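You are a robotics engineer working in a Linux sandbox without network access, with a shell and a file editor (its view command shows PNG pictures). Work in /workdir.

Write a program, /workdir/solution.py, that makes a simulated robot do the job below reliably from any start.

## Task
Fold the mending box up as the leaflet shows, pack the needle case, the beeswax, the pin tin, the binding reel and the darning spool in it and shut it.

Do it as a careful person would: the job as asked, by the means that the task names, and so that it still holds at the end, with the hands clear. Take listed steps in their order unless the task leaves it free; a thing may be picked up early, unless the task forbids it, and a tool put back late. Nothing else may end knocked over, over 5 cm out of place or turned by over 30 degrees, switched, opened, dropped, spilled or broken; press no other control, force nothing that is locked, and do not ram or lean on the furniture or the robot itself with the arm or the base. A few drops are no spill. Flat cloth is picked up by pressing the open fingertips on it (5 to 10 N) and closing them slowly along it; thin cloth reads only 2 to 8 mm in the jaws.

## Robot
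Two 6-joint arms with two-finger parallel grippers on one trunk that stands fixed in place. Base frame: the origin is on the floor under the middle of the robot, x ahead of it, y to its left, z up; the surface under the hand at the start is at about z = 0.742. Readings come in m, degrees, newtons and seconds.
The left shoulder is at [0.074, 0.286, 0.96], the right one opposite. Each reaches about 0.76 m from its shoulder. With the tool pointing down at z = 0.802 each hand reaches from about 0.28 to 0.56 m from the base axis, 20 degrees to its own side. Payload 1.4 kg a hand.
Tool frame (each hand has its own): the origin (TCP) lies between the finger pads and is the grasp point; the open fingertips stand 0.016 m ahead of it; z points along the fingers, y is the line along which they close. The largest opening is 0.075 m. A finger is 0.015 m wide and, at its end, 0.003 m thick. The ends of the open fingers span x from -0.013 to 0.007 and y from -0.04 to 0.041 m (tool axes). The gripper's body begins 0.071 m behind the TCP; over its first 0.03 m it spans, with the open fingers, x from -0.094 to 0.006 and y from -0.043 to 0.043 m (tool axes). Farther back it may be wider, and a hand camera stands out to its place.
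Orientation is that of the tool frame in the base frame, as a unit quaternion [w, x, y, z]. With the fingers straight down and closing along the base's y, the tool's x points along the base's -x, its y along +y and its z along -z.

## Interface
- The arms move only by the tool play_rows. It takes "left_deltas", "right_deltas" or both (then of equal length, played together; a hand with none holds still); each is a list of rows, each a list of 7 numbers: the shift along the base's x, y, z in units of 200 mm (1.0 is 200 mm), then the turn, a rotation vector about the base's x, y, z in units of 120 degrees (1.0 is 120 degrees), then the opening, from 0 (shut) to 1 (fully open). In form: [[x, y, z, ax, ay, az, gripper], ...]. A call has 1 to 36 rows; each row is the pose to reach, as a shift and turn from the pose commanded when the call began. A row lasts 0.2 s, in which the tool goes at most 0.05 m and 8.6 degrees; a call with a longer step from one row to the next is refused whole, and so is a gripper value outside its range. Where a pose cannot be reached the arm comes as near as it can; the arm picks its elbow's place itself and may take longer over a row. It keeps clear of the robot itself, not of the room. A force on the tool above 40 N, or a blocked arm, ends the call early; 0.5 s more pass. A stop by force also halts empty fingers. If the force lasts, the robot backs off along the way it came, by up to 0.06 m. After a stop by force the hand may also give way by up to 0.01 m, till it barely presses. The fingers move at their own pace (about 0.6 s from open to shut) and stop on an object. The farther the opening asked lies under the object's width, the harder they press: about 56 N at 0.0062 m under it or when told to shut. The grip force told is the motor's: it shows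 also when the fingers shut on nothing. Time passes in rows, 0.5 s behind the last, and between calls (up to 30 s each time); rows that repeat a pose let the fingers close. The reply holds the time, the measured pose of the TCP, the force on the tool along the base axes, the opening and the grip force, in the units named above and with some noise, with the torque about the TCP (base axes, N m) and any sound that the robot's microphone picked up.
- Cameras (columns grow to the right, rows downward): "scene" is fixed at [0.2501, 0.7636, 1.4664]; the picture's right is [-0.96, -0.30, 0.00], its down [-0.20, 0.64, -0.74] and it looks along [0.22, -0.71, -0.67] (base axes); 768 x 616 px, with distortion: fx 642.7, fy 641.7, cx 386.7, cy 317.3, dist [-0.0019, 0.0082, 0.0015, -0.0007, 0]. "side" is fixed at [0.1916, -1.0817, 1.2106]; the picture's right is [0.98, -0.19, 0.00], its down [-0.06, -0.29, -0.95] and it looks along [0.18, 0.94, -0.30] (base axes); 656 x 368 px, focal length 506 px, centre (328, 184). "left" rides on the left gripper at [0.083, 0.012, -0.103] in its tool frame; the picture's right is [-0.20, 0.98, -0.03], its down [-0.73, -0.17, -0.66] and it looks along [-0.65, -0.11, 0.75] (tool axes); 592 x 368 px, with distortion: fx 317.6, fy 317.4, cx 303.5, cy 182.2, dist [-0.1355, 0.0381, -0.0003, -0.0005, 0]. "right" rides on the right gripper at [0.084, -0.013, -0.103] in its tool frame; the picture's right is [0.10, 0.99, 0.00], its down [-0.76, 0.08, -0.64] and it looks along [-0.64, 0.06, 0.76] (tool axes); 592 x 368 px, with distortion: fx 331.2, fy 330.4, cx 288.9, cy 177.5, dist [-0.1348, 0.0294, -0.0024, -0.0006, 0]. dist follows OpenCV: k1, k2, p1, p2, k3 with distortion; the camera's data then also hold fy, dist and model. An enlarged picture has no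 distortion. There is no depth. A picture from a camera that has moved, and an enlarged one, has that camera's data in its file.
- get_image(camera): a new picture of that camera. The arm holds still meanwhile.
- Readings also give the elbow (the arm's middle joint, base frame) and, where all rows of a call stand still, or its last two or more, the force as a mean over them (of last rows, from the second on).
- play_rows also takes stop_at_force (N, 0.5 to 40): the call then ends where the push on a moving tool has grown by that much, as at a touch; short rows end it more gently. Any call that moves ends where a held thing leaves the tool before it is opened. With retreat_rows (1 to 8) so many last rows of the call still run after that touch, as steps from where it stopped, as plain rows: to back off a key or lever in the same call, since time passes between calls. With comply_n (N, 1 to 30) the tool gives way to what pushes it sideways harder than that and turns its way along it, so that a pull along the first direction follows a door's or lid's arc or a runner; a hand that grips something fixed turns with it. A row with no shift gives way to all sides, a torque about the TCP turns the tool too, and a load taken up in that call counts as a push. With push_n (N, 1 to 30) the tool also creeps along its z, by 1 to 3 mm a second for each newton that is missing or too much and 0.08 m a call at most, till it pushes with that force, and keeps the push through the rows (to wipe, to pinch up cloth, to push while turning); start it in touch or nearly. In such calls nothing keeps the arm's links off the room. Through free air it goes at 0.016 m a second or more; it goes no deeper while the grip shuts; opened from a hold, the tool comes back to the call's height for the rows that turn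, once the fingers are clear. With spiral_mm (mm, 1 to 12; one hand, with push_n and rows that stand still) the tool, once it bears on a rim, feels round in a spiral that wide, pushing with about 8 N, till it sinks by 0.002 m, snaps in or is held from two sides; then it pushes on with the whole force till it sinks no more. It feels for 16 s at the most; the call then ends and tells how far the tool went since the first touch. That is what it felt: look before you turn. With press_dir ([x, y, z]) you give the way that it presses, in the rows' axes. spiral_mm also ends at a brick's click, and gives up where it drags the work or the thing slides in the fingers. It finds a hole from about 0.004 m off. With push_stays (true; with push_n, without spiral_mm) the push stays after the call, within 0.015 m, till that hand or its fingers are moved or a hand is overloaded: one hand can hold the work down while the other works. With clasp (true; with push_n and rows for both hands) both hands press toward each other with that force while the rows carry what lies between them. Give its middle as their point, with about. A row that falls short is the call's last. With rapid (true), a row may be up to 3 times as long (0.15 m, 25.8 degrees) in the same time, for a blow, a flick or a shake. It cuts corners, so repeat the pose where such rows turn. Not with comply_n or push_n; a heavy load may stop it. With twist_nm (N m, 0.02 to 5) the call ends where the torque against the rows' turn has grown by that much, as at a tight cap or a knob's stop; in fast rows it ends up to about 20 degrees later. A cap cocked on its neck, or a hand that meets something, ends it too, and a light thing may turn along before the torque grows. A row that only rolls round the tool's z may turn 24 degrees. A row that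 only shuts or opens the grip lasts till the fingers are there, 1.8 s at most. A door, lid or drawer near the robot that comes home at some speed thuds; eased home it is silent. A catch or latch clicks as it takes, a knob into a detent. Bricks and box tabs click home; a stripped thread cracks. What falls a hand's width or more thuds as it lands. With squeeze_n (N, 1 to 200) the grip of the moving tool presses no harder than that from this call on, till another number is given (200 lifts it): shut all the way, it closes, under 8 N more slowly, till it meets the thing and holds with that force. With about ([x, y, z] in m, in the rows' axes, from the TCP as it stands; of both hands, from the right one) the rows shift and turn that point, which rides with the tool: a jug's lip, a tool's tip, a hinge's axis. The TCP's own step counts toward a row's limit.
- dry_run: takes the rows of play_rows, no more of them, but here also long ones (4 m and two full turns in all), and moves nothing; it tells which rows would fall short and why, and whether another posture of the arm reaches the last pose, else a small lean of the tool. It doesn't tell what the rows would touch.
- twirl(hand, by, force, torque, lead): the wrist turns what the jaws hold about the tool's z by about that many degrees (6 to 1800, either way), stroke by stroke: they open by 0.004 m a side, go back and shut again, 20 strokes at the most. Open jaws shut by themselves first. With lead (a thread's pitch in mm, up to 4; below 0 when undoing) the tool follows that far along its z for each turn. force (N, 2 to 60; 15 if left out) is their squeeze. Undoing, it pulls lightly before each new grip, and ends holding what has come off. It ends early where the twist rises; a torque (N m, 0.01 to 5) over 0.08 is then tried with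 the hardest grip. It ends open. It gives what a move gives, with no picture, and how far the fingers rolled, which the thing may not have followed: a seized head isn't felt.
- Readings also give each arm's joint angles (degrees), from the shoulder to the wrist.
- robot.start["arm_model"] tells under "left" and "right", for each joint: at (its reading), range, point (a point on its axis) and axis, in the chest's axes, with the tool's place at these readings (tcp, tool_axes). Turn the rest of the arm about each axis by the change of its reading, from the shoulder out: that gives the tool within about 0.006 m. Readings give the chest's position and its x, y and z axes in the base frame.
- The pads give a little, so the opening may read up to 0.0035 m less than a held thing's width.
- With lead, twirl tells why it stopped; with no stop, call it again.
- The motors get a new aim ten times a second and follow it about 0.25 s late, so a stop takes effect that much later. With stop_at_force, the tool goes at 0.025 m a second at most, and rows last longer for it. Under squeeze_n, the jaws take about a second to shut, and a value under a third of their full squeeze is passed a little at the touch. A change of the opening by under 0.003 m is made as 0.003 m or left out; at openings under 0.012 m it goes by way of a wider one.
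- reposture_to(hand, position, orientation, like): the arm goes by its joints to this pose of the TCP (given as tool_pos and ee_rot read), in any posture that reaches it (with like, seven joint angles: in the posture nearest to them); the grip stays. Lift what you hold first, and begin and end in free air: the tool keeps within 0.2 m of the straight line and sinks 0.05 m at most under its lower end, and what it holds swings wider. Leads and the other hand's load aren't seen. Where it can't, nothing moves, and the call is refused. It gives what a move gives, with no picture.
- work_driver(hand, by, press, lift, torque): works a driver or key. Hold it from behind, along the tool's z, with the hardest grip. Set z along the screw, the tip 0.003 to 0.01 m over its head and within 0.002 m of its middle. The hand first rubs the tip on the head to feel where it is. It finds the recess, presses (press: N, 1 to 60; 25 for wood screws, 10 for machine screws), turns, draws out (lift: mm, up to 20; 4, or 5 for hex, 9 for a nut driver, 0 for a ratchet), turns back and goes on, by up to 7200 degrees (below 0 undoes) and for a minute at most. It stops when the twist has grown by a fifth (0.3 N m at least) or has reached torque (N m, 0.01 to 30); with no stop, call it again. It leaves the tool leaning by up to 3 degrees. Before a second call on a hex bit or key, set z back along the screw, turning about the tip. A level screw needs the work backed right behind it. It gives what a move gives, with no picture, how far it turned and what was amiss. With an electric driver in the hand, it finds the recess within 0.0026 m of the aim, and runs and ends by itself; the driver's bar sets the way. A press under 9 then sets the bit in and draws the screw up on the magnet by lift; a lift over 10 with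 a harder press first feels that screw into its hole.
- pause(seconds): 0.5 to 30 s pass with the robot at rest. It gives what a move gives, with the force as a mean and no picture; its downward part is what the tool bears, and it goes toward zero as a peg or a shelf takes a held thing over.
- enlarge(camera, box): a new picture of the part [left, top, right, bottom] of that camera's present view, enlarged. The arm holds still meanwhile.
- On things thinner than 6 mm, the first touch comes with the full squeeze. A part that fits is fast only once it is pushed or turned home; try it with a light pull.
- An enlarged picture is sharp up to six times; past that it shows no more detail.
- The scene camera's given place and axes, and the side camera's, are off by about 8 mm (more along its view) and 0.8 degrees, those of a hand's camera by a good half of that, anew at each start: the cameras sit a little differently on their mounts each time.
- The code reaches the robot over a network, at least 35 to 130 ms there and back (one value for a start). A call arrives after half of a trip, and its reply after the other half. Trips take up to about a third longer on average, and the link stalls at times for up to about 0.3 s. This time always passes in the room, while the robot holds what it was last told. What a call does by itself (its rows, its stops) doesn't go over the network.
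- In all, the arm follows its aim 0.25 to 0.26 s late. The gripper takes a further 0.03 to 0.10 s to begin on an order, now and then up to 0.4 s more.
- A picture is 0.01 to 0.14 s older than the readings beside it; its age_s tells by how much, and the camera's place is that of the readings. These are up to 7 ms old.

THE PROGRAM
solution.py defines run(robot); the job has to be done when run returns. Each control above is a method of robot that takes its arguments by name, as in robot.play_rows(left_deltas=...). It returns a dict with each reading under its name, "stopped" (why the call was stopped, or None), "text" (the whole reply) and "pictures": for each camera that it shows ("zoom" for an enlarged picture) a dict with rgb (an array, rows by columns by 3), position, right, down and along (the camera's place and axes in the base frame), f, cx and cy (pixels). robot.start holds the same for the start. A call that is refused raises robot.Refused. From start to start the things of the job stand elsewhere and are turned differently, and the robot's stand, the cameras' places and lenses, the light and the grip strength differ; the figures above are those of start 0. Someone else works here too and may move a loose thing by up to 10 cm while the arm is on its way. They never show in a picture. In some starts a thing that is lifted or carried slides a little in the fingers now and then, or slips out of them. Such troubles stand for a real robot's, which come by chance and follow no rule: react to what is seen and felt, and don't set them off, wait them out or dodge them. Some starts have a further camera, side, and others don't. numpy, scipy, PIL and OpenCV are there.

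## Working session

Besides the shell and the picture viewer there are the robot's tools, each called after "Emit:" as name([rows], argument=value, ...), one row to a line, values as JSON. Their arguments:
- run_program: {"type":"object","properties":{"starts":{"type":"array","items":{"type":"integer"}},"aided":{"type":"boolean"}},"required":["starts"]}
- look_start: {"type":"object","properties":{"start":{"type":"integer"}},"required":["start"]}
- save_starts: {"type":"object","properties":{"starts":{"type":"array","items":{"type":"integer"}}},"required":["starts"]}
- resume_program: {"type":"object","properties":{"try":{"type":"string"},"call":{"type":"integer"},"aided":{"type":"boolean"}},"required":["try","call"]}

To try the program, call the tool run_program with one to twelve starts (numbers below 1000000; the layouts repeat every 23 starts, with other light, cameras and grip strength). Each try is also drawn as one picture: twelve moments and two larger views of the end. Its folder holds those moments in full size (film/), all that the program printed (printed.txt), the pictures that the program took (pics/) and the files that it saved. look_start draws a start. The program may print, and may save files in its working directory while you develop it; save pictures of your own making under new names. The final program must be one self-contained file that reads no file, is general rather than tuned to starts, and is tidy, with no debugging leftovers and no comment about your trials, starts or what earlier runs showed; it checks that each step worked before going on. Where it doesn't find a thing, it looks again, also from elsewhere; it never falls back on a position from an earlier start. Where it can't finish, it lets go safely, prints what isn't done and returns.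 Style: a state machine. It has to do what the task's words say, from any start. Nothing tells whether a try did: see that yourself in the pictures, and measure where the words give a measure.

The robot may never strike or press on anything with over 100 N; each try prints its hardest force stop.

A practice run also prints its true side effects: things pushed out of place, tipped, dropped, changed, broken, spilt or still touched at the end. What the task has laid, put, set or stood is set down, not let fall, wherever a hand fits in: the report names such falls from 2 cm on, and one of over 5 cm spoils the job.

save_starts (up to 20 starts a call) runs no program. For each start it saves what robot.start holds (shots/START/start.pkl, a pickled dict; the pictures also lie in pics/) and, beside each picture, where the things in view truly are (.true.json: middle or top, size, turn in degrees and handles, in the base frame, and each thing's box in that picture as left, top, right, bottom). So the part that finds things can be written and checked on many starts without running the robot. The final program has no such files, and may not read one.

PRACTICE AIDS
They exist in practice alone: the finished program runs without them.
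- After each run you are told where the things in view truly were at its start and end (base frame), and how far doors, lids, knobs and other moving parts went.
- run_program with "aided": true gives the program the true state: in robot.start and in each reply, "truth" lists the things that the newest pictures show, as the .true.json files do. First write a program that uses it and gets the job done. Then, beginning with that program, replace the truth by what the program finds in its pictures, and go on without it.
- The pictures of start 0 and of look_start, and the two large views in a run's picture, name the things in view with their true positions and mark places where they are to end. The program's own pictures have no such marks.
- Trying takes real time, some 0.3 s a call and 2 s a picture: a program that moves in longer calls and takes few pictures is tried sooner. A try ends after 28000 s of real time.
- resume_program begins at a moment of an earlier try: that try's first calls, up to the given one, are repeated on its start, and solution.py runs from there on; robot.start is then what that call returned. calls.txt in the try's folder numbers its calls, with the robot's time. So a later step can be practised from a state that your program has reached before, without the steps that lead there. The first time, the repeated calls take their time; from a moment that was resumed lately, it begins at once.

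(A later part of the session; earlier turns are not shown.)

```bash
cd /workdir && cat src/watch.py
```

```text
# ---------------------------------------------------------------------------------------------
# Looking: calibration on the flat blank, then keeping track of the carton and the items
# ---------------------------------------------------------------------------------------------


class Watcher(Bench):
    def all_balls(self):
        return np.vstack([arm.balls(arm.q, arm.width) for arm in self.arms])

    def hand_shot(self, arm):
        pic = self.robot.get_image(camera=arm.side)['pictures'][arm.side]
        return Shot(pic, arm.camera(arm.q), self.all_balls(), (0.25 * DEG, MM), self.white.get(arm.side))

    def fixed_shot(self, camera, points=None):
        """A fixed camera's picture, enlarged round the points if there are any."""
        view = self.fixed[camera]
        if points is None:
            pic = self.robot.get_image(camera=camera)['pictures'][camera]
        else:
            U, size = np.nan_to_num(view.project(points)), vec(view.w, view.h)
            half = size * np.clip(((np.ptp(U, axis=0) + 30) / size).max(), 0.2, 0.95) / 2
            middle = np.clip((U.max(0) + U.min(0)) / 2, half, size - half)
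            pic = self.robot.enlarge(camera=camera, box=[int(v) for v in (*(middle - half), *(middle + half))])['pictures']['zoom']
        return Shot(pic, view.T, self.all_balls(), (0.05 * DEG, MM), self.white.get(camera))

    def register(self, camera):
        """Find a fixed camera's true pose from the flat blank. Tells whether it sees enough of it."""
        for points in (None, self.box.outline()):
            shot = self.fixed_shot(camera, points)
            shot.slack = np.repeat((0.8 * DEG, 20 * MM), 3)
            if points is None:
                shot.T = shot.swing_onto(self.box, 3)
            _, (self.fixed[camera].T,), found, _ = fit(self.box, [shot])
        count, part = share(found)
        log('register', camera, count, part)  #D
        if count > 100 and part > 0.7:
            self.white[camera] = shot.card_colour(self.box)
        return camera in self.white

    def find_blank(self):
        """Find the flat blank, and with it the table's height and the fixed cameras' true poses."""
        for _ in PARKING:
            self.park(*self.arms)
            for camera in sorted(self.fixed):
                shot = self.fixed_shot(camera)
                shot.slack = np.repeat((0.8 * DEG, 8 * MM), 3)
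                box, _, found, _ = fit(search_blank(shot, self.table), [shot], place=(0, 0, 0.1, 0.03, 0.03, 0.008), radii=(8, 6, 4, 3, 2))
                count, part = share(found)
                log('blank', camera, count, part)  #D
                if count > 120 and part > 0.7:
                    self.box, self.table = box, box.T[2, 3] - THICK / 2
                    self.fixed = {name: view for name, view in self.fixed.items() if self.register(name)}
                    return
            for arm in self.arms:
                arm.parking.append(arm.parking.pop(0))
        raise Stuck('the flat box is nowhere to be seen')

    def refind_blank(self):
        """Follow the flat blank with a fixed camera; returns how far it has moved."""
        before = self.box
        shot = self.fixed_shot(min(self.fixed), before.outline())
        box, _, found, _ = fit(before, [shot], place=(0, 0, 0.1, 0.03, 0.03, 0), radii=(14, 8, 5, 3, 2))
        if share(found)[1] < 0.8:
            shot = self.fixed_shot(min(self.fixed))
            box, _, found, _ = fit(search_blank(shot, before.T[2, 3]), [shot], place=(0, 0, 0.1, 0.03, 0.03, 0))
        if share(found)[0] < 60 or share(found)[1] < 0.65:
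            return None
        self.box = box
        return np.linalg.norm(box.outline() - before.outline(), axis=1).max()

    def telling_postures(self, arm, count):
        """Postures whose pictures of the blank together tell most about the arm's errors."""
        lens, nudges, offers = Shot(self.lenses[arm.side]), np.diag(ERROR_SPREAD) * 0.01, []
        lens.dark[:] = 0
        back = inv(self.box.T)
        tries = self.random.uniform(vec(-35, 0, 40, -15, 50, -110), vec(85, 80, 140, 82, 130, 110), (60000, 6)) * DEG
        others = self.other(arm).balls(self.other(arm).goal, OPEN)
        for q, T in zip(tries, arm.chain(tries)[0]):
            x, y, z = apply(back, T[:3, 3])
            short = np.linalg.norm((T[:3, 3] - arm.base)[:2]) - np.linalg.norm((self.box.T[:3, 3] - arm.base)[:2])
            if not 0.075 < z < 0.2 or T[2, 2] > -0.6 or math.hypot(x, y) > 0.27 or short > 0.09:
                continue
            lens.balls = arm.balls(q, OPEN)
            index, flat, U, n, _ = lens.edges(self.box, arm.camera(q))
            if len(U) < 130 or min(self.room(arm, lens.balls), ball_gap(lens.balls, others)) < 0.03:
                continue
            P, tip = self.box.carry(index, flat), apply(arm.true_chain(q)[0], TIP)
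            J = np.nan_to_num([((lens.project(P, arm.camera(q, arm.errors + d)) - U) * n).sum(1) * 100 for d in nudges])
            K = np.array([apply(arm.true_chain(q, arm.errors + d)[0], TIP) - tip for d in nudges])
            offers.append((q, J @ J.T / 30, K @ K.T))
            if len(offers) == 120:
                break
        if len(offers) < count:
            raise Stuck('the %s camera gets no good view of the box' % arm.side)
        known, weight, chosen = np.eye(len(nudges)), sum(o[2] for o in offers), []
        for _ in range(count):
            q, gain, _ = offers.pop(int(np.argmin([np.trace(np.linalg.solve(known + o[1], weight)) for o in offers])))
            known = known + gain
            chosen.append(q)
        return sorted(chosen, key=lambda q: q[5])

    def sight(self, arm, q):
        """Go to a posture and find the blank's edges in the hand camera's picture."""
        self.travel(arm, q, OPEN)
        shot = self.hand_shot(arm)
        shot.slack = np.repeat((3 * DEG, 15 * MM), 3)
        shot.T = shot.swing_onto(self.box, 8)
        found, = fit(self.box, [shot], radii=(12, 8, 5, 3, 2)).found
        count, part = share([found])
        if count > 60 and part > 0.75:
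            return arm.q.copy(), shot, self.box, {key: value[found['good']][::2] for key, value in found.items()}

    def calibrate(self, arm):
        """Find the errors of an arm's readings and of its camera's mount, with the blank as the target. Gives the shots."""
        def misses(x, sightings):
            return [shot.misses(box, arm.camera(q, ERROR_USUAL + x * ERROR_SPREAD), found) for q, shot, box, found in sightings]

        def solve(sightings):
            x = least_squares(lambda x: np.r_[np.concatenate(misses(x, sightings)) / 3, x], np.zeros(len(ERROR_USUAL))).x
            return x, np.array([np.sqrt((r ** 2).mean()) for r in misses(x, sightings)])

        sightings = []
        for count in (11, 8, 8):
            for q in self.telling_postures(arm, count):
                seen = self.sight(arm, q)
                if seen is None or solve(sightings + [seen])[1].max() > 1.5:
                    self.refind_blank()
                    seen = self.sight(arm, q)
                if seen:
                    x, rms = solve(sightings + [seen])
                    if rms.max() < 2:
                        sightings.append(seen)
                        arm.errors = ERROR_USUAL + x * ERROR_SPREAD
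            self.park(arm)
            if (self.refind_blank() or 0) > 2 * MM:
                sightings, arm.errors = [], ERROR_USUAL.copy()
            if len(sightings) >= 9:
                log('cal', arm.side, len(sightings), rms, arm.errors[:8] / DEG, arm.errors[8:11] / MM, arm.errors[11:14] / DEG, arm.errors[14:17] / MM)  #D
                self.white[arm.side] = np.median([shot.card_colour(box) for _, shot, box, _ in sightings], 0)
                for q, shot, box, _ in sightings:
                    shot.T, shot.white = arm.camera(q), shot.card_colour(box)
                return [shot for _, shot, _, _ in sightings]
        raise Stuck('the %s arm could not be calibrated' % arm.side)

    def view_from(self, point, distance, bearing=None):
        """A list with a hand camera's shot of the point, or an empty one where neither hand can see it."""
        for arm in sorted(self.arms, key=lambda arm: np.linalg.norm(arm.base - point - (0 if bearing is None else 0.2 * level_axes(bearing)[0]))):
            self.park(self.other(arm))
            q = self.vantage(arm, point, distance, bearing)
            if q is not None:
                self.travel(arm, q, OPEN)
                return [self.hand_shot(arm)]
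        return []

    def views_of(self, points, margin):
        around = points[:, None] + margin * np.vstack([np.eye(3), -np.eye(3)[:2]])
        return [self.fixed_shot(camera, around.reshape(-1, 3)) for camera in self.fixed]

    def map_ground(self, shots):
        self.ground = Ground(self.box, shots)
        self.spot_items(KINDS, shots)
        self.ground.mark_board(self.items.values())

    def level(self, point):
        """The height of whatever an item at this point would stand on; None where there can be none."""
        if self.contains(point):
            return self.table + THICK
        if lookup(self.ground.edge, point) > 0 and min(np.linalg.norm((point - arm.base)[:2]) for arm in self.arms) < 0.75:
            return self.table + BOARD * (lookup(self.ground.taken, point) < 0.008)

    def spot_items(self, names, shots):
        """Look for these items in the shots; returns the names of those that are not there."""
        missing = []
        for name in names:
            known = [self.items[name]] if name in self.items else self.items.values()
            item = find_item(name, shots, self.table, self.level, np.mean([k.T[:3, 3] for k in known], 0) if known else None)
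            item = check_item(self, name, item, shots)  #D
            if item:
                self.items[name] = item
            else:
                missing.append(name)
        self.mind()
        return missing

    def seek_items(self, names):
        """Look for these items from one place after another; returns the names of those that stay unseen."""
        self.park(*self.arms)
        last = np.array([item.T[:3, 3] for name, item in self.items.items() if name in names or len(self.items) < len(KINDS)] or [vec(0.45, -0.1, self.table)])
        names = self.spot_items(names, self.views_of(last, 0.11))
        for point, distance, bearing in ((None, 0.22, None), (None, 0.3, math.pi), (self.box.at(0, 0), 0.28, None), (vec(0.4, 0, self.table), 0.4, None)):
            for name in list(names)[:None if point is None else 1]:
                if name in names:
                    there = self.items[name].T[:3, 3] if name in self.items else last.mean(0)
                    names = self.spot_items(names, self.view_from(there if point is None else point, distance, bearing))
        return names

    def survey(self, *worked):
        """Find the carton with the arms out of the way, looking from more sides while it or a crease just worked is in doubt."""
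        self.park(*self.arms)
        guess, extra = self.box, []
        shots = self.views_of(guess.outline(), 0.04)
        for bearing, reach, turn in ((None, 0.14, 40), (-2.0, 0.14, 40), (2.0, 0.2, 180), (math.pi, 0, 0), (None, 0, 0)):
            result = find_carton(guess, shots + extra, 0.032, 12, worked)
            if share(result.found)[1] < 0.7 and reach:
                wide = self.views_of(guess.outline(), reach) + extra
                moved = search_place(guess, wide, reach, turn)
                if np.dot(apart(moved.T, result.box.T), (1, 0.1)) > 0.01 and credit(moved, wide).sum() > credit(guess.placed(result.box.T), wide).sum():
                    guess, shots = moved, self.views_of(moved.outline(), 0.04)
                    result = find_carton(guess, shots + extra, 0.012, 4, worked)
            count, part = share(result.found)
            unsure = [name for name in NAMES[1:] if in_doubt(result, name, name in worked)]
            check_box(self, result, shots + extra, guess, worked, unsure)  #D
            if count > 120 and part > 0.7 and result.doubt['floor'] < 1.5 and not unsure or len(extra) == 4:
                break
            extra += self.view_from(result.box.outline()[EDGE_OF == NAMES.index(unsure[0])].mean(0) if unsure else result.box.at(0, 40), 0.28, bearing)
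        if count < 80 or part < 0.5:
            raise Stuck('the box is not to be made out')
        self.adopt(result.box)
        mend_box(self)  #D

    def glance(self, *arms):
        """Make sure, with the hands at the work, that the carton has stayed where it was."""
        shots = self.views_of(self.box.outline(), 0.02) + [self.hand_shot(arm) for arm in arms]
        result = fit(self.box, shots, (0, 0, 0.02, 0.003, 0.003, 0), dict.fromkeys(NAMES[1:], 0.5), (6, 4, 3, 2))
        count, part = share(result.found)
        check_box(self, result, shots, self.box, 'glance', [])  #D
        if count > 50 and part > 0.55:
            self.adopt(result.box)
        elif sum(len(f['good']) for f in result.found) > 100 and part < 0.45:
            raise Stuck('the box has been moved')
```

```bash
cd /workdir && cat src/track.py src/carton.py
```

```text
def behind(balls, P, eye):
    """Which points lie behind one of the balls."""
    centre, radius = balls[:, :3] - eye, balls[:, 3] + 3 * MM
    keep = np.linalg.norm(centre, axis=1) > radius + 0.02
    centre, radius = centre[keep], radius[keep]
    far = np.linalg.norm(P - eye, axis=1, keepdims=True)
    t = (P - eye) / far @ centre.T
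    return (((centre ** 2).sum(1) - t ** 2 < radius ** 2) & (t > 0) & (t < far + radius)).any(1)


class Shot(View):
    """A view made ready for finding the carton's edges. `slack` is the doubt in its pose (rad, m), `white` the card's colour."""

    def __init__(self, pic, T=None, balls=np.zeros((0, 4)), slack=(0.1 * DEG, 0.5 * MM), white=None):
        super().__init__(pic)
        self.T = self.T if T is None else T
        self.balls, self.slack, self.white = balls, np.repeat(slack, 3), white
        self.colour = cv2.GaussianBlur(self.rgb.astype(np.float32), (0, 0), 0.8)
        self.pale = self.colour @ np.float32([0, 0.3, 0.7])
        bright = self.colour.max(2)
        dark = (bright < 0.36 * np.percentile(bright, 90)).astype(np.uint8)
        size = max(9, int(self.f[0] / 160) | 1)
        self.dark = cv2.dilate(cv2.erode(dark, np.ones((size + 6, size + 6))), np.ones((size + 18, size + 18)))

    def shows(self, P, T):
        U = self.project(P, T)
        return self.inside(U, 6) & (sample(self.dark, U) == 0) & ~behind(self.balls, P, T[:3, 3])

    def card_colour(self, blank):
        P = apply(blank.T, np.mgrid[-80:81:10, -150:281:10, 1:2].reshape(3, -1).T * MM)
        return np.percentile(sample(self.colour, self.project(P[self.shows(P, self.T)])), 60, axis=0)

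    def edges(self, box, T, masked=True):
        """The edges in sight: panel numbers, flat points, pixels, outward normals, and whether it must get darker outward."""
        eye, R = T[:3, 3], box.stack[EDGE_OF, :3, :3]
        toward = np.einsum('nij,ni->nj', R, eye - box.outline())
        toward /= np.linalg.norm(toward, axis=1, keepdims=True)
        facing = np.sign(((eye - box.stack[:, :3, 3]) * box.stack[:, :3, 2]).sum(1))
        slant = (toward * EDGE_OUT).sum(1, keepdims=True)
        rim = (EDGE_OUT * toward[:, 2:] - UP * slant) / np.hypot(slant, toward[:, 2:])
        flat = EDGE_AT + facing[EDGE_OF, None] * np.where(IS_CUT[:, None], UP, rim) * THICK / 2
        P, out = box.carry(EDGE_OF, flat), np.einsum('nij,nj->ni', R, EDGE_OUT)
        U = self.project(P, T)
        t = self.project(P + np.cross(R[:, :, 2], out) * MM, T) - U
        length = np.linalg.norm(t, axis=1)
        n = t[:, ::-1] * (1, -1) / (length[:, None] + 1e-9)
        n *= np.sign((n * (self.project(P + out * MM, T) - U)).sum(1))[:, None]
        darker = IS_CUT & ((slant[:, 0] > 0.25) | (P[:, 2] < box.T[2, 3] + 5 * MM))
        ok = (IS_CUT | (facing != facing[PARENT])[EDGE_OF]) & (length > 0.25 * MM * self.f[0] / np.linalg.norm(P - eye, axis=1))
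        if masked:
            ok &= self.shows(P, T)
        ok[ok] = ~box.hides(eye, P[ok], EDGE_OF[ok])
        return EDGE_OF[ok], flat[ok], U[ok], n[ok], darker[ok]

    def contrast(self, U, n, darker, offsets):
        """The step in colour across an edge, at each offset along its normal, and the brightness there."""
        steps = np.r_[offsets[0] - 0.5, offsets, offsets[-1] + 0.5]
        C = sample(self.colour, U[:, None] + n[:, None] * steps[None, :, None])
        D = C[:, :-2] - C[:, 2:]
        D = np.where(darker[:, None], D @ vec(0, 0.3, 0.7), np.abs(D).max(2))
        D[(C[:, :-2].min(2) == 0) | (C[:, 2:].min(2) == 0)] = 0
        return D, C[:, 1:-1].mean(2) + 20

    def match(self, box, T, radius):
        """For each edge point in sight the nearest strong edge of the picture."""
        index, flat, U, n, darker = self.edges(box, T)
        s = np.arange(-radius, radius + 0.1, 0.5)
        D, level = self.contrast(U, n, darker, s)
        i, j = np.arange(len(U)), np.clip((np.sqrt(np.maximum(D, 0)) * (1 - 0.5 * (s / radius) ** 2)).argmax(1), 1, len(s) - 2)
        for _ in range(3):
            j = np.clip(j + np.stack([D[i, j - 1], D[i, j] + 1e-6, D[i, j + 1]]).argmax(0) - 1, 1, len(s) - 2)
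        a, b, c = D[i, j - 1], D[i, j], D[i, j + 1]
        offset = s[j] + 0.5 * np.clip(0.5 * (a - c) / np.minimum(a - 2 * b + c, -1e-6), -1, 1)
        return dict(index=index, flat=flat, pixel=U + n * offset[:, None], normal=n, strong=b > 0.025 * level[i, j])

    def misses(self, box, T, found):
        return np.nan_to_num(((self.project(box.carry(found['index'], found['flat']), T) - found['pixel']) * found['normal']).sum(1), nan=9)

    @cached_property
    def grain(self):
        """For each pixel, how plainly an edge runs near it, as a vector at twice the angle of the edge's normal."""
        L = cv2.GaussianBlur(np.log(self.colour + 12), (0, 0), 1.6)
        L = np.dstack([L[..., 2] - L[..., 0], 0.6 * L[..., 1]])
        g = (cv2.Sobel(L, -1, 1, 0) + 1j * cv2.Sobel(L, -1, 0, 1)) / 8
        V = (g ** 2).sum(2) / ((np.abs(g) ** 2).sum(2) + 0.015 ** 2) * (1 - self.dark)
        return cv2.GaussianBlur(np.dstack([V.real, V.imag]).astype(np.float32), (0, 0), 2)

    def backing(self, U, n):
        """From -1 to 1, how well the picture bears out edges with these pixels and normals."""
        return (sample(self.grain, U) * np.stack([n[:, 0] ** 2 - n[:, 1] ** 2, 2 * n[:, 0] * n[:, 1]], 1)).sum(-1)

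    def swing_onto(self, box, span):
        """The turn of the camera, within `span` degrees, that best lays the flat blank on the picture."""
        b = cv2.GaussianBlur(np.log(self.pale + 12), (0, 0), 3)
        G = np.dstack([cv2.Sobel(b, -1, 1, 0), cv2.Sobel(b, -1, 0, 1)]) / 8
        G = (G / (np.linalg.norm(G, axis=2, keepdims=True) + 0.02) * (1 - self.dark[..., None])).astype(np.float32)
        index, flat, _, n, _ = self.edges(box, self.T)
        P, n = box.carry(index, flat)[::2], n[::2]
        steps = np.arange(-span, span + 0.1, 4.5 / self.f[0] / DEG)
        turns = np.array(list(itertools.product(steps, steps, np.linspace(-span, span, 9))))
        R = Rot.from_rotvec(turns * DEG).as_matrix()
        score = -(sample(G, self.project(apply(inv(self.T), P) @ R, np.eye(4))) * n).sum((1, 2))
        return self.T @ pose(R[score.argmax()])


Fit = namedtuple('Fit', 'box poses found doubt')


def fit(box, shots, place=(0, 0, 0, 0, 0, 0), creases=None, radii=(8, 5, 3, 2)):
    """Fit the carton to its edges in the shots.

    `place` is the doubt in its pose (turns, then shifts, in its own axes) and `creases` that in each free angle.
    Gives the carton, the cameras' poses, for each shot the edges that were looked for, marked 'good' where met,
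    and the doubt that is left in each crease (degrees) and in the floor's place (mm).
    """
    creases = creases or {}
    spread = np.r_[place, list(creases.values()), np.concatenate([shot.slack for shot in shots])]
    own = 6 + len(creases)

    def carton(x):
        x = x * spread
        return Carton(box.T @ pose(rot(x[:3]), x[3:6]), {**box.angles, **{c: box[c] + d for c, d in zip(creases, x[6:own])}})

    def cameras(x):
        return [shot.T @ pose(rot(c[:3]), c[3:]) for shot, c in zip(shots, (x * spread)[own:].reshape(-1, 6))]

    def misses(model, poses):
        return np.concatenate([shot.misses(model, T, f) for shot, T, f in zip(shots, poses, found)])

    x, free = np.zeros(len(spread)), np.where(spread > 0)[0]
    for radius in radii:
        model, poses = carton(x), cameras(x)
        found = [shot.match(model, T, radius) for shot, T in zip(shots, poses)]
        strong = np.concatenate([f['strong'] for f in found])
        r = misses(model, poses)
        nudged = [(k, x + 1e-3 * np.eye(len(x))[k]) for k in free]
        J = np.array([(misses(carton(y), poses) if k < own else misses(model, cameras(y))) - r for k, y in nudged]).T / 1e-3
        step = np.zeros(len(free))
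        for scale in (radius, radius / 2, radius / 4, radius / 4):
            w = strong / (1 + ((r + J @ step) / scale) ** 2) / max(1.0, radius / 3) ** 2
            known = J.T @ (J * w[:, None]) + np.eye(len(free))
            step = -np.linalg.solve(known, J.T @ (w * r) + x[free])
        x[free] += step
    model, poses = carton(x), cameras(x)
    for shot, T, f in zip(shots, poses, found):
        f['good'] = f['strong'] & (np.abs(shot.misses(model, T, f)) < 1.2)
    doubt = np.zeros(len(x))
    doubt[free] = np.sqrt(np.diag(np.linalg.inv(known))) * spread[free]
    return Fit(model, poses, found, dict(zip(creases, doubt[6:]), floor=np.linalg.norm(doubt[2:5] * (0.1, 1, 1)) / MM))


def share(found, panels=NAMES):
    """How many of these panels' edge points were met, and what part of all they are."""
    good = np.concatenate([f['good'][np.isin(f['index'], [NAMES.index(name) for name in panels])] for f in found])
    return good.sum(), good.sum() / max(len(good), 1)


def search_blank(shot, height, cell=3 * MM):
    """The flat blank's pose on a level plane, searched for over the whole table."""
    Y, X = np.meshgrid(np.arange(-0.6, 0.9, cell), np.arange(-0.1, 1.1, cell))
    U = shot.project(np.stack([X, Y, np.full_like(X, height)], -1))
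    b = cv2.GaussianBlur(np.log(sample(shot.pale, U) + 12), (0, 0), 1.5)
    G = np.dstack([cv2.Sobel(b, -1, 0, 1), cv2.Sobel(b, -1, 1, 0)]) / 8
    G = G / (np.linalg.norm(G, axis=2, keepdims=True) + 0.015) * (shot.inside(U, 8) & (sample(shot.dark, U) == 0))[..., None]
    spectrum, best = np.fft.rfft2(G, axes=(0, 1)), (-np.inf, None)
    for yaw in np.arange(-180, 180, 2) * DEG:
        R, pattern = rot(UP * yaw), np.zeros(G.shape)
        ij = np.round(EDGE_AT[IS_CUT] @ R.T / cell).astype(int)
        pattern[ij[:, 0], ij[:, 1]] = -(EDGE_OUT[IS_CUT] @ R.T)[:, :2]
        score = np.fft.irfft2((spectrum * np.conj(np.fft.rfft2(pattern, axes=(0, 1)))).sum(2), X.shape)
        k = np.unravel_index(score.argmax(), X.shape)
        if score[k] > best[0]:
            best = score[k], Carton(pose(R, (X[k], Y[k], height)))
    return best[1]


def search_place(box, shots, reach, turn):
    """The carton slid by up to `reach` and turned by up to `turn` degrees, to where the shots bear it out best."""
    steps = np.arange(-reach, reach + MM, 4 * MM)
    shifts = np.array([(x, y, 0) for x in steps for y in steps if math.hypot(x, y) < reach + MM])
    best = (-np.inf, None)
    for yaw in np.arange(-turn, turn + 1, 2) * DEG:
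        turned, score = box.placed(box.T @ pose(rot(UP * yaw))), -np.linalg.norm(shifts, axis=1) * 10 - abs(yaw)
        for shot in shots:
            index, flat, _, n, _ = (part[::3] for part in shot.edges(turned, shot.T, masked=False))
            score += shot.backing(shot.project(turned.carry(index, flat) + shifts[:, None]), n).sum(1)
        if score.max() > best[0]:
            best = score.max(), turned.placed(shifted(turned.T, shifts[score.argmax()]))
    return best[1]


def credit(box, shots):
    """For each panel, by how much the edges that the shots bear out outweigh those that they lack."""
    sighted = [(shot, *shot.edges(box, shot.T)) for shot in shots]
    return sum(np.bincount(index, shot.backing(U, n) - 0.25, len(NAMES)) for shot, index, _, U, n, _ in sighted)


def search_angle(box, shots, crease):
    """The carton with this crease at the angle that the shots bear out best."""
    angles = [angle for angle in box[crease] + np.arange(-140, 141, 4) if -25 < angle < 135]
    trials = [trial for trial in (box.bent(**{crease: angle}) for angle in angles) if trial.outline()[:, 2].min() > box.T[2, 3] - 4 * MM]
    best = max(trials + [box], key=lambda trial: credit(trial, shots).sum() - min(abs(trial[crease] - box[crease]) / 8, 4))
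    return best if credit(best, shots)[np.abs(best.stack - box.stack).max((1, 2)) > 0].sum() > 3 else box


def find_carton(guess, shots, reach, turn, worked=()):
    """Fit the carton to the shots, from a guess that is poor for the creases just worked."""
    def refined(box):
        return fit(box, shots, (0, 0, 0.03, 0.004, 0.004, 0), {name: 8 if name in worked else 3 for name in NAMES[1:]}, (7, 4, 3, 2))

    box = search_place(guess, shots, reach, turn)
    for crease in worked:
        box = search_angle(box, shots, crease)
    result = refined(box)
    box = result.box
    for crease in NAMES[1:]:
        if share(result.found, [crease])[1] < 0.5:
            box = search_angle(box, shots, crease)
    return result if box.angles == result.box.angles else refined(box)


def in_doubt(result, crease, worked):
    """Whether the pictures gainsay a panel, or show too little of one that was just worked."""
    sought = sum((f['index'] == NAMES.index(crease)).sum() for f in result.found)
    return share(result.found, [crease])[1] < 0.4 and sought > 20 or worked and result.doubt[crease] > 1.2


# ---------------------------------------------------------------------------------------------
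# The carton: rigid panels on creases. Flat coordinates in mm: x to the right, y toward the lid.
# ---------------------------------------------------------------------------------------------

THICK = 3 * MM
HALF_W, HALF_D, WALL = 91.5, 76.55, 43.3
PANELS = {}


def add_panel(name, parent, hinge, away, outline, creases):
    """`creases` numbers the sides of the outline that are folds rather than cuts."""
    PANELS[name] = dict(parent=parent, hinge=vec(*hinge, 0) * MM, axis=np.cross(vec(*away, 0), UP),
                        outline=np.array(outline, float) * MM, creases=creases)


def add_pair(name, parent, hinge, away, outline, creases):
    for side, m in (('L', vec(-1, 1)), ('R', vec(1, 1))):
        add_panel(name + side, parent if parent in PANELS else parent + side, hinge * m, away * m, outline * m, creases)


def mirrored(*half):
    return list(half) + [(-x, y) for x, y in reversed(half)]


add_panel('floor', None, (0, 0), (0, 1), mirrored((91.5, -76.55), (91.5, 76.55)), (0, 1, 2, 3))
add_pair('side', 'floor', (91.5, 0), (1, 0), [(91.5, -73.2), (134.9, -73.2), (134.9, 73.2), (91.5, 73.2)], (0, 2, 3))
add_pair('ear', 'side', (114, -73.2), (0, -1), [(94.8, -73.2), (94.8, -130), (123, -130), (133, -109.8), (133, -73.2)], (4,))
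add_pair('rear', 'side', (114, 73.2), (0, 1), [(133, 73.2), (133, 103.5), (123, 124), (95, 124), (95, 73.2)], (4,))
add_panel('front', 'floor', (0, -76.55), (0, -1), mirrored((93.1, -119.8), (93.1, -76.55)), (1, 3))
add_panel('top', 'front', (0, -119.8), (0, -1), mirrored((89.3, -126.5), (89.3, -119.8)), (1, 3))
add_panel('inner', 'top', (0, -126.5), (0, -1),
          mirrored((32.7, -168.4), (35.2, -171.4), (65.6, -171.4), (68.1, -168.4), (85.8, -168.4), (89.3, -126.5)), (5,))
add_panel('back', 'floor', (0, 76.55), (0, 1), mirrored((91.9, 76.55), (91.9, 119.7)), (1, 3))
add_panel('lid', 'back', (0, 119.7), (0, 1), mirrored((88.4, 119.7), (88.4, 263.2)), (0, 1, 2, 3))
add_pair('wing', 'lid', (87, 191), (1, 0), [(88.4, 126.3), (95.3, 128.3), (101.1, 132.3), (108.2, 140), (115.4, 150.9),
                                            (122.3, 164.9), (122.3, 243), (88.4, 256.2)], (7,))
add_panel('flap', 'lid', (0, 263.2), (0, 1), mirrored((82.8, 263.2), (70.6, 298.4)), (3,))
SLOT = np.array([(32.2, -72.9), (32.2, -68.4), (68.6, -68.4), (68.6, -72.9)]) * MM
NAMES = list(PANELS)
SIDES, EARS, WINGS = ('sideL', 'sideR'), ('rearL', 'rearR', 'earL', 'earR'), ('wingL', 'wingR')
PARENT = np.array([NAMES.index(panel['parent'] or 'floor') for panel in PANELS.values()])


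def edge_points(spacing=4 * MM):
    """Points along the cut edges and the hinges, their outward normals, their panel's number, and which are on a cut."""
    found = []
    loops = [(i, p['outline'], p['creases'], 1) for i, p in enumerate(PANELS.values())]
    for index, outline, creases, outward in loops + [(0, SLOT * (m, 1), (), -1) for m in (1, -1)]:
        sense = outward * np.sign(cv2.contourArea(outline.astype(np.float32), True))
        for k, (a, b) in enumerate(zip(outline, np.roll(outline, -1, 0))):
            length = np.linalg.norm(b - a)
            t = (b - a) / length
            out = sense * vec(t[1], -t[0], 0)
            hinge = index > 0 and out @ np.cross(PANELS[NAMES[index]]['axis'], UP) > 0.99
            if (hinge or k not in creases) and length > 6 * MM:
                found += [[*(a + s * t), 0, *out, index, k not in creases] for s in np.linspace(2.5 * MM, length - 2.5 * MM, int(length / spacing))]
    found = np.array(found)
    return found[:, :3], found[:, 3:6], found[:, 6].astype(int), found[:, 7] > 0


EDGE_AT, EDGE_OUT, EDGE_OF, IS_CUT = edge_points()


def within(polygon, P):
    a, b = polygon, np.roll(polygon, -1, 0)
    x, y = P[:, :1], P[:, 1:2]
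    spans = (a[:, 1] > y) != (b[:, 1] > y)
    return (spans & (x < a[:, 0] + (y - a[:, 1]) * (b[:, 0] - a[:, 0]) / (b[:, 1] - a[:, 1] + 1e-12))).sum(1) % 2 == 1


class Carton:
    """The pose of the floor's middle, and each crease's angle in degrees."""

    def __init__(self, T, angles=None):
        self.T = T
        self.angles = dict.fromkeys(NAMES[1:], 0.0)
        self.angles.update(angles or {})
        frames = {'floor': T}
        for name in NAMES[1:]:
            p = PANELS[name]
            frames[name] = frames[p['parent']] @ turn_about(p['hinge'], p['axis'], self.angles[name] * DEG)
        self.frame = frames
        self.stack = np.array(list(frames.values()))

    def __getitem__(self, name):
        return self.angles[name]

    def bent(self, **angles):
        return Carton(self.T, {**self.angles, **angles})

    def placed(self, T):
        return Carton(T, self.angles)

    def at(self, x, y, z=0.0, panel='floor'):
        return apply(self.frame[panel], vec(x, y, z) * MM)

    def along(self, x, y, z=0.0, panel='floor'):
        return self.frame[panel][:3, :3] @ vec(x, y, z)

    def carry(self, index, flat):
        """Where flat points on the numbered panels are."""
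        F = self.stack[index]
        return np.einsum('nij,nj->ni', F[:, :3, :3], flat) + F[:, :3, 3]

    def outline(self):
        return self.carry(EDGE_OF, EDGE_AT)

    def hides(self, eye, P, own):
        """Which points lie behind another panel than their own."""
        hidden = np.zeros(len(P), bool)
        for i, panel in enumerate(PANELS.values()):
            back = inv(self.stack[i])
            e, Q = apply(back, eye), apply(back, P)
            face = np.sign(e[2]) * THICK / 2
            k = np.where(((Q[:, 2] - face) * np.sign(e[2]) < -0.6 * MM) & (own != i))[0]
            if len(k):
                for level in (face, np.clip(Q[k, 2], -THICK / 2, THICK / 2)):
                    hidden[k] |= within(panel['outline'], Q[k] + (e - Q[k]) * ((level - Q[k, 2]) / (e[2] - Q[k, 2]))[:, None])
        return hidden


def box_distance(P, low, high):
    return np.linalg.norm(np.maximum(np.maximum(np.subtract(low, P), P - high), 0), axis=-1)


def ball_gap(A, B):
    """The least room between each set of balls in A and the one set B."""
    return ((cdist(A.reshape(-1, 4)[:, :3], B[:, :3]) - B[:, 3]).min(1).reshape(A.shape[:-1]) - A[..., 3]).min(-1)


def panel_gaps(frames, balls):
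    """The room between each ball and each panel, as [..., ball, panel]."""
    gaps = []
    for i, panel in enumerate(PANELS.values()):
        F = frames[..., i, :3, :]
        local = (balls[..., :3] - F[..., None, :, 3]) @ F[..., :3]
        gaps.append(box_distance(local, [*panel['outline'].min(0), -THICK / 2], [*panel['outline'].max(0), THICK / 2]) - balls[..., 3])
    return np.stack(gaps, -1)
```

```bash
cd /workdir && ls runs | tail -5; ls runs/051*
```

```text
047_start95
048_start95
049_start95
050_start95
051_start95
calls.txt
ck_fold_wings.pkl
ck_lock_front.pkl
ck_pack_items.pkl
ck_raise_back.pkl
ck_shut_lid.pkl
film
film.png
item_0812.pkl
item_0857.pkl
log.txt
look_0447.pkl
look_0461.pkl
look_0468.pkl
look_0529.pkl
look_0531.pkl
look_0534.pkl
look_0537.pkl
look_0539.pkl
look_0543.pkl
look_0556.pkl
look_0560.pkl
look_0577.pkl
look_0581.pkl
look_0597.pkl
look_0601.pkl
look_0614.pkl
look_0618.pkl
look_0632.pkl
look_0636.pkl
look_0653.pkl
look_0655.pkl
look_0659.pkl
look_0672.pkl
look_0674.pkl
look_0676.pkl
look_0678.pkl
look_0680.pkl
look_0684.pkl
look_0700.pkl
look_0702.pkl
look_0704.pkl
look_0706.pkl
look_0708.pkl
look_0712.pkl
look_0729.pkl
look_0731.pkl
look_0749.pkl
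look_0775.pkl
look_0800.pkl
look_0823.pkl
look_0849.pkl
look_0862.pkl
look_0864.pkl
look_0866.pkl
look_0868.pkl
look_0870.pkl
look_0874.pkl
look_0888.pkl
look_0890.pkl
look_0892.pkl
look_0894.pkl
look_0896.pkl
look_0900.pkl
look_0908.pkl
look_0935.pkl
look_0939.pkl
look_0990.pkl
look_0992.pkl
look_0994.pkl
pics
printed.txt
solution.py
```

View /workdir/runs/051_start95/film.png

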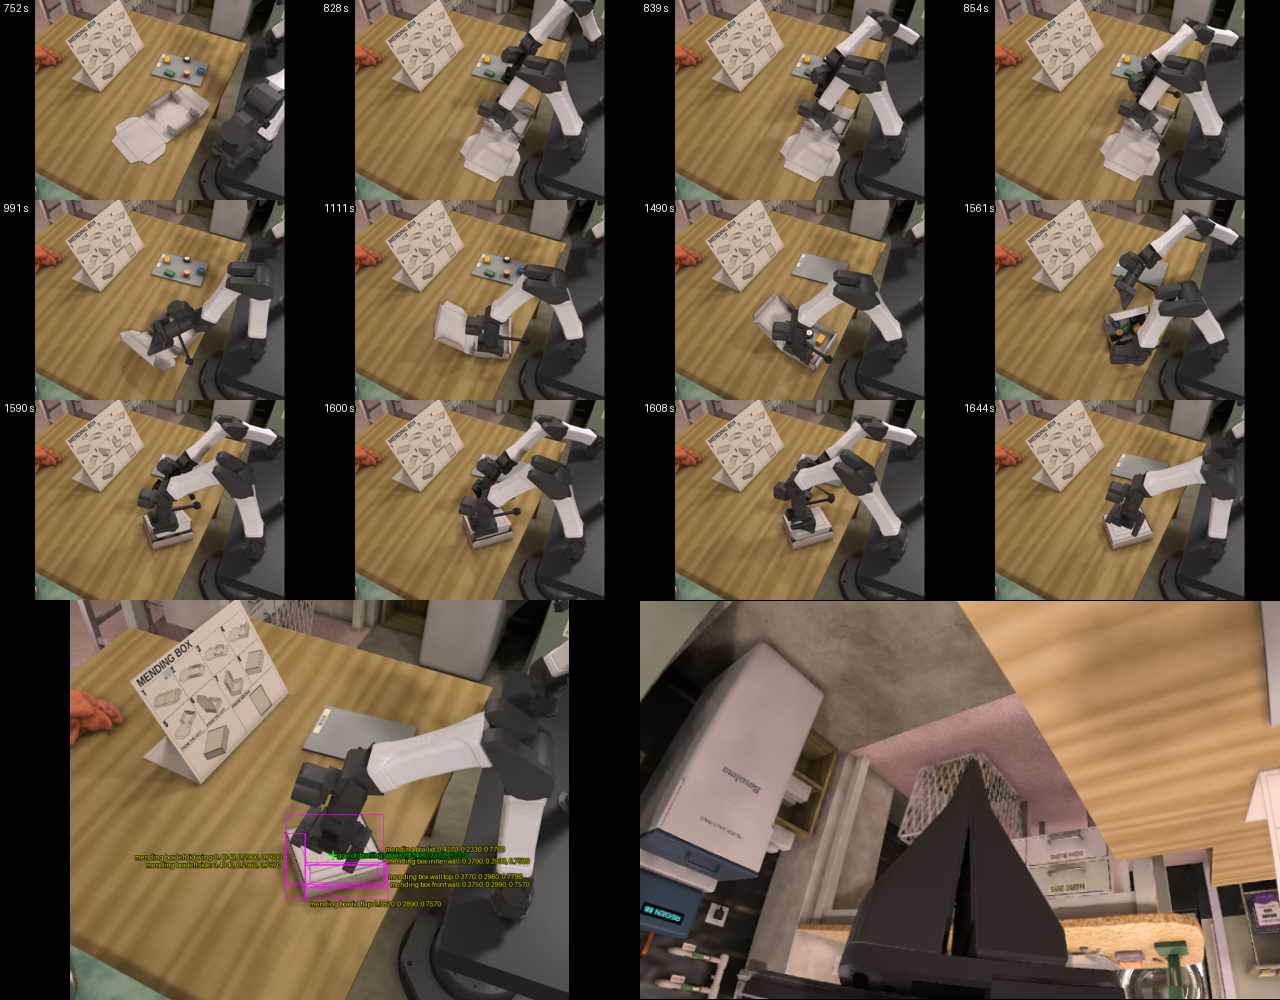

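```bash
cd /workdir && cat src/plan.py src/debug.py
```

```text
class Repertoire:
    """All the ways of one step, as arrays, with what each leaves between the hand and the carton."""

    def __init__(self, box, step):
        made = [(option, *step.script(box, **option)) for option in step.options]
        made = [m for m in made if m[2] < 1]
        self.box, self.step, self.options, self.cost = box, step, [m[0] for m in made], np.array([m[2] for m in made])
        self.ways = [m[1] for m in made]
        self.T, self.gap, self.push = (np.array([[getattr(s, field) for s in way] for way in self.ways]) for field in ('T', 'gap', 'push'))
        self.known = {}

    def hand_ease(self, arm, k):
        """1 or more where the hand has ample room beside the carton and over the table; 0 where it has none."""
        if (arm, k) not in self.known:
            B = arm.hand_balls(self.T[k], self.gap[k])
            gaps = panel_gaps(np.array([s.box.stack for s in self.ways[k]]), B)
            gaps[:, :FINGERS] += np.array([[name in s.touch for name in NAMES] for s in self.ways[k]])[:, None]
            gaps = np.minimum(gaps.min(2), B[..., 2] - B[..., 3] - self.box.T[2, 3] + (np.arange(B.shape[1]) < PADS) * 0.008)
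            self.known[arm, k] = min(gaps[:, :PADS].min() / 0.003, gaps[:, PADS:].min() / 0.012)
        return self.known[arm, k]


PLACES = np.moveaxis(np.mgrid[0.22:0.55:0.02, 0:0.45:0.02, -217.5:76:7.5], 0, -1)
Plan = namedtuple('Plan', 'merit arm step option pin swept')


class Planner(Watcher):
    """Chooses an arm and a way for a step, and a place where the other hand can hold the carton down meanwhile."""

    def offers(self, stock, M, arms, least):
        """The ways that an arm can take with the carton moved by M, the likeliest first."""
        ranked = []
        for arm in (arms or self.arms) if stock.ways else ():
            Q = arm.reach(M @ stock.T)
            sent = Q + arm.lean(Q, stock.push @ M[:3, :3].T)
            ease = np.minimum(arm.spare(Q), arm.spare(sent)).min(1) / (10 * DEG)
            smooth = np.abs(np.diff(Q, axis=1)).max((1, 2)) < 70 * DEG
            ranked += [(min(ease[k], 1) - stock.cost[k], ease[k], arm, k, Q[k], sent[k]) for k in np.where((ease > 0.25) & smooth)[0]]
        for bound, ease, arm, k, Q, sent in sorted(ranked, key=lambda r: -r[0]):
            if bound < least:
                return
            ease = min(ease, stock.hand_ease(arm, k), 1)
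            if ease > max(0.25, least + stock.cost[k]):
                B = arm.balls(np.vstack([Q, sent]), np.tile(stock.gap[k], 2))
                links = B[:len(Q), :LINKS]
                low = min(panel_gaps(M @ np.array([s.box.stack for s in stock.ways[k]]), links).min(), (links[..., 2] - links[..., 3]).min() - self.table)
                ease = min(ease, (self.room(arm, B).min() - 0.01) / 0.02, low / 0.02)
                if ease > max(0.25, least + stock.cost[k]):
                    yield bound, ease, arm, k, B

    def pins(self, arm, box, force, spots):
        """Postures in which shut fingertips can press the carton down, the room they have, and their balls."""
        rows = np.array(list(itertools.product(range(len(spots)), (0, 20, 35, 50), (-35, 0, 35), (-100, -50, 0, 50, 100))))
        P = apply(box.T, np.c_[spots, np.full(len(spots), 1.5)] * MM)[rows[:, 0]]
        yaw = np.arctan2(*(P - arm.base)[:, 1::-1].T)
        T = arm.chain(np.c_[-arm.mirror * yaw, 0 * yaw, 0 * yaw, (rows[:, 1:] * (-1, 1, 1) + (180, 90, 0)) * DEG])[0]
        T[:, :3, 3] = P - T[:, :3, :3] @ TIP - UP * ((blade(np.eye(4), 0) - TIP) @ T[:, 2, :3].T).min(0)[:, None]
        Q, above = arm.reach(T), arm.reach(pose(p=0.04 * UP) @ T)
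        sent = Q + arm.lean(Q, -force * UP)
        ease = np.min([arm.spare(q) for q in (Q, sent, above)], 0) / (10 * DEG)
        T, Q, sent, ease = (a[ease > 0.25] for a in (T, Q, sent, ease))
        B = np.stack([arm.balls(Q, 0.0), arm.balls(sent, 0.0)], 1)
        if len(B):
            gaps = panel_gaps(box.stack, B[:, 0])
            gaps[:, LINKS:LINKS + PADS, 0] = 1
            ease = np.min([ease, (self.room(arm, B).min(1) - 0.01) / 0.02, gaps.min((1, 2)) / 0.016 - 0.15, 1.3 * -T[:, 2, 2] - 0.2], 0)
        best = np.argsort(-ease)[:(ease > 0.25).sum()]
        return T[best], ease[best], B[best]

    def plan(self, stock, M=np.eye(4), least=-1.0, enough=9.0, arms=None, avoid=None):
        """The best plan, or None. Its merit is over `least`; the search ends at one that has `enough`."""
        best, pins, tried = None, {}, 0
        for bound, ease, arm, k, B in self.offers(stock, M, arms, least):
            if best and best.merit >= min(bound, enough) or tried == 12:
                break
            pin, swept = None, bulk(B[::2]).reshape(-1, 4)
            if avoid is not None:
                ease = min(ease, (ball_gap(swept, avoid) - 0.008) / 0.025)
            if stock.step.pin:
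                if arm not in pins:
                    pins[arm] = self.pins(self.other(arm), stock.box.placed(M @ stock.box.T), *stock.step.pin)
                T, pin_ease, P = pins[arm]
                if not len(T):
                    continue
                tried += 1
                between = ball_gap(bulk(P).reshape(len(P), -1, 4), swept)
                likely = np.argsort(-np.minimum(pin_ease, between / 0.03))[:4]
                both = np.minimum(pin_ease[likely], (ball_gap(P[likely], B.reshape(-1, 4)).min(1) - 0.012) / 0.025)
                ease, pin = min(ease, both.max()), T[likely[both.argmax()]]
            if ease > 0.25 and ease - stock.cost[k] > (best.merit if best else least):
                best = Plan(ease - stock.cost[k], arm, stock.step, stock.options[k], pin, swept)
        return best

    def duet(self, lead, seconds, *terms):
        """Plans for one arm to take the lead, and the other one the rest while it keeps clear of the first; or None."""
        firsts = filter(None, (self.plan(lead, *terms, arms=[arm]) for arm in self.arms))
        return best_team([first] + [self.plan(stock, *terms, arms=[self.other(first.arm)], avoid=first.swept) for stock in seconds] for first in firsts)

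    def elbow_room(self):
        """For each of PLACES, how far the carton would be from what stands about, and its tray from the table's edge."""
        def spread(local):
            x, y = level_axes(PLACES[..., 2] * DEG)
            return PLACES[..., None, :] * (1, 1, 0) + local[:, :1] * x[..., None, :] + local[:, 1:2] * y[..., None, :]

        local = apply(inv(self.box.T), self.box.outline()[::5])
        P, loose = spread(local), [np.linalg.norm(CELLS - item.T[:2, 3], axis=2) - 0.03 for item in self.loose_items()]
        about = np.min([self.ground.board, self.ground.tall - 0.01] + loose, 0)
        room = np.minimum(lookup(about, P), P[..., 0] - np.where(local[:, 2] > 0.06, 0.14, 0.08)).min(-1)
        return np.minimum(room, lookup(self.ground.edge, spread(np.array(mirrored((0.07, -0.1), (0.07, 0.1))))).min(-1) + 0.02)

    def better_place(self, team_at):
        """A route for the carton to a place where the work is easy. `team_at(M, least, enough)` gives the plans for it moved by M."""
        here, room = vec(*self.box.T[:2, 3], wrap(heading(self.box.T) + 1.2) / DEG - 1.2 / DEG), self.elbow_room()
        toll = np.maximum(0.025 - room, 0) ** 2 * 8000
        node = start = np.unravel_index(np.linalg.norm((PLACES - here) / (0.02, 0.02, 7.5), axis=3).argmin(), room.shape)
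        effort, hop = np.full(room.shape, 1e6), np.linalg.norm(np.mgrid[-1:2, -1:2, -1:2], axis=0)
        effort[start] = 0
        for _ in range(70):
            effort = np.minimum(effort, ndimage.grey_erosion(effort, structure=-hop, mode='nearest') + toll)
        best, likely = -0.8, np.argwhere((room > 0.018) & (np.indices(room.shape)[:2] % 2 == 0).all(0))
        for k in sorted(map(tuple, likely), key=lambda k: effort[k]):
            least, merit = max(best + 0.015 * effort[k] + 0.05, -0.1), 0.7
            for turn in (0, -5, 5):
                team = least < merit and team_at(self.place(PLACES[k] + (0, 0, turn)) @ inv(self.box.T), least, merit)
                merit = min(merit, worth(team))
            if merit > least:
                best, node = merit - 0.015 * effort[k], k
        log('place', PLACES[node], best, effort[node], room[node])  #D
        if node == start:
            raise Stuck('there is no place for the box where the hands can work on it')
        route = []
        while node != start:
            route.append(PLACES[node])
            around = [tuple(np.clip(np.add(node, d), 0, np.subtract(room.shape, 1))) for d in itertools.product((-1, 0, 1), repeat=3)]
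            node = min((k for k in around if k != node), key=lambda k: effort[k] + math.dist(k, node))
        route = np.array([here] + route[::-1])
        route[1:-1] = (route[:-2] + route[1:-1] + route[2:]) / 3
        return [self.place(p) for p in route[:0:-2][::-1]]

    def place(self, where):
        return pose(rot(UP * where[2] * DEG), (*where[:2], self.table + THICK / 2))


def worth(team):
    return min(plan.merit for plan in team) if team and all(team) else -9


def best_team(teams):
    return max((team for team in teams if worth(team) > -9), key=worth, default=None)


def bulk(B):
    """The few balls that make up most of an arm."""
    return B[..., np.r_[5:LINKS, LINKS + PADS:B.shape[-2]:4, LINKS, -7, -6], :]

import pickle, time as _time
np.set_printoptions(linewidth=200, suppress=True, precision=2)
class Spy:
    """dev wrapper: counts calls, keeps truth"""
    def __init__(s, robot):
        s.r = robot; s.start = robot.start; s.Refused = robot.Refused; s.n = 0; s.truth = {}; s.last = None; s.clock = 0
    def __getattr__(s, name):
        def f(**kw):
            s.n += 1
            r = getattr(s.r, name)(**kw); s.last = r; s.clock = r.get('clock', s.clock)
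            if name in ('play_rows', 'pause'): s.truth = {}
            elif 'truth' in r: s.truth.update({t['name'].replace('mending box ', ''): t for t in r['truth']})
            odd = [l for l in r['text'].splitlines() if not l.startswith(('left_', 'right_', 'clock', 'chest', 'taken', 'stops so far')) and 'joints allow' not in l and 'times; it' not in l]
            if odd: log('  REPLY', odd)
            return r
        return f
SPY = None
def log(*a):
    with open('log.txt', 'a') as f: print('[%d %.0fs]' % (SPY.n, SPY.clock) if SPY else '', *[round(float(x), 2) if isinstance(x, (float, np.floating)) else x for x in a], file=f)
def spy(robot):
    global SPY
    SPY = Spy(robot); return SPY
TRUE = {'left side': 'sideL', 'right side': 'sideR', 'left front ear': 'earL', 'right front ear': 'earR', 'left back ear': 'rearL', 'right back ear': 'rearR', 'front wall': 'front', 'wall top': 'top', 'inner wall': 'inner', 'back wall': 'back', 'lid': 'lid', 'left lid wing': 'wingL', 'right lid wing': 'wingR', 'lid flap': 'flap'}
def true_angles(): return {TRUE[k]: t['now'] for k, t in SPY.truth.items() if k in TRUE}
def tell(*a):
    b = SPY.truth.get('mending box', {})
    log(*a, '| TRUE', b.get('centre'), b.get('yaw'), b.get('tilt'), ' '.join('%s=%g' % kv for kv in sorted(true_angles().items()) if kv[1]))
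def plain(o):
    if isinstance(o, dict): return {k: plain(v) for k, v in o.items()}
    if isinstance(o, (list, tuple)): return (list if isinstance(o, list) else tuple)(plain(v) for v in o)
    if isinstance(o, Arm): return {'__arm': o.side}
    if type(o).__name__ in ('Carton', 'View', 'Shot', 'Item', 'Ground'): return {'__c': type(o).__name__, 'd': plain({k: v for k, v in o.__dict__.items() if k not in ('colour', 'pale', 'dark', 'grain')})}
    return o
def unplain(o, arms):
    if isinstance(o, dict):
        if '__arm' in o: return arms[o['__arm']]
        if '__c' in o:
            c = globals()[o['__c']]; x = c.__new__(c); x.__dict__.update(unplain(o['d'], arms)); return x
        return {k: unplain(v, arms) for k, v in o.items()}
    if isinstance(o, (list, tuple)): return type(o)(unplain(v, arms) for v in o)
    return o
def save(b, name):
    d = plain({k: v for k, v in b.__dict__.items() if k != 'robot'})
    pickle.dump((d, {a.side: a.__dict__ for a in b.arms}, SPY.n), open('ck_%s.pkl' % name, 'wb')); log('SAVED', name)
def load(path, cls, robot=None):
    d, ad, n = pickle.load(open(path, 'rb')); arms = {}
    for k, v in ad.items(): arms[k] = Arm.__new__(Arm); arms[k].__dict__.update({'push': np.zeros(3), **v})
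    b = cls.__new__(cls); b.__dict__.update(unplain(d, arms))
    b.tries = Counter(b.tries)
    if robot: b.robot = spy(robot); SPY.n = n
    return b
def local(b, P): return apply(inv(b.box.T), P) / MM

MEND = True
def true_pose(t): return pose(rot(UP * t['yaw'] * DEG), t['centre'])
def true_box(b):
    if 'mending box' not in SPY.truth or not hasattr(b, 'off'): return None
    T = b.off @ true_pose(SPY.truth['mending box']); T[2, 3] = b.box.T[2, 3]
    return Carton(T, {**b.box.angles, **true_angles()})
def jpeg(shots):
    out = plain(shots)
    for s in out: s['d']['rgb'] = cv2.imencode('.webp', s['d']['rgb'], [cv2.IMWRITE_WEBP_QUALITY, 101])[1]
    return out
def check_box(b, r, shots, guess, worked, unsure):
    t = true_box(b); e = ''
    if t: e = 'ERR %.1fmm %.1f ' % tuple(np.divide(apart(t.T, r.box.T), (MM, DEG))) + ' '.join('%s%+.0f' % (k, r.box[k] - v) for k, v in true_angles().items() if abs(r.box[k] - v) > 4) + ' tilt' * (SPY.truth['mending box'].get('tilt', 0) > 1)
    log('  ' + (worked if isinstance(worked, str) else 'survey (%.3f %.3f %.0f) ' % (*r.box.T[:2, 3], heading(r.box.T) / DEG) + ' '.join('%s=%.0f' % (k, r.box[k]) for k in worked)), '%d %.2f' % share(r.found), *unsure, e)
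    pickle.dump(dict(plain(dict(true=t, known=list(true_angles()), guess=guess, worked=worked, got=r.box)), shots=jpeg(shots)), open('look_%04d.pkl' % SPY.n, 'wb'))
def mend_box(b):
    t = true_box(b)
    if t and MEND and (apart(t.T, b.box.T)[0] > .006 or any(abs(b.box[k] - v) > 9 for k, v in true_angles().items() if k not in ('top', 'inner'))): log('MENDED'); b.box = t
def check_item(b, name, item, shots):
    t = SPY.truth.get(name)
    if hasattr(b, 'off'):
        e = (item.T[:3, 3] + UP * item.size[2] / 2 - apply(b.off, t['centre'])) / MM if t and item else np.zeros(3)
        if not item or np.abs(e).max() > 5:
            log('  item', name, item and item.note, e); pickle.dump(dict(plain(dict(true=t, box=b.box, table=b.table)), shots=jpeg(shots)), open('item_%04d.pkl' % SPY.n, 'wb'))
    return item
def show_ground(b, shots):
    s = b.fixed_shot(min(b.fixed)); g = b.ground
    if 'mending box' in SPY.truth: b.off = b.box.T @ inv(true_pose(SPY.truth['mending box']))
    im = sample(s.rgb, s.project(np.dstack([CELLS, 0 * CELLS[..., 0] + b.table]))) // 2
    im[g.edge < 0, 2] += 100; im[g.board < 0, 1] += 100; im[g.tall < 0, 0] += 120; cv2.imwrite('ground.png', im[::-1, ::-1, ::-1])
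    pickle.dump(dict(plain(dict(box=b.box, items=b.items, truth=SPY.truth)), shots=jpeg(shots + [s])), open('ground.pkl', 'wb')); log('items', len(b.items))
def trace(b, arm, s):
    if not hasattr(b, 'off'): return
    b.robot.get_image(camera=min(b.fixed))
    log('    .', s.phase, 'err', (arm.tip - apply(arm.aim, TIP)) @ b.box.T[:3, :3] / MM, 'F %.1f w %.1f' % (np.linalg.norm(arm.push), arm.width / MM),
        ' '.join('%s=%.0f/%.0f' % (k, v, s.box[k]) for k, v in sorted(true_angles().items()) if abs(v - b.box[k]) > 4 or abs(v - s.box[k]) > 4))
```

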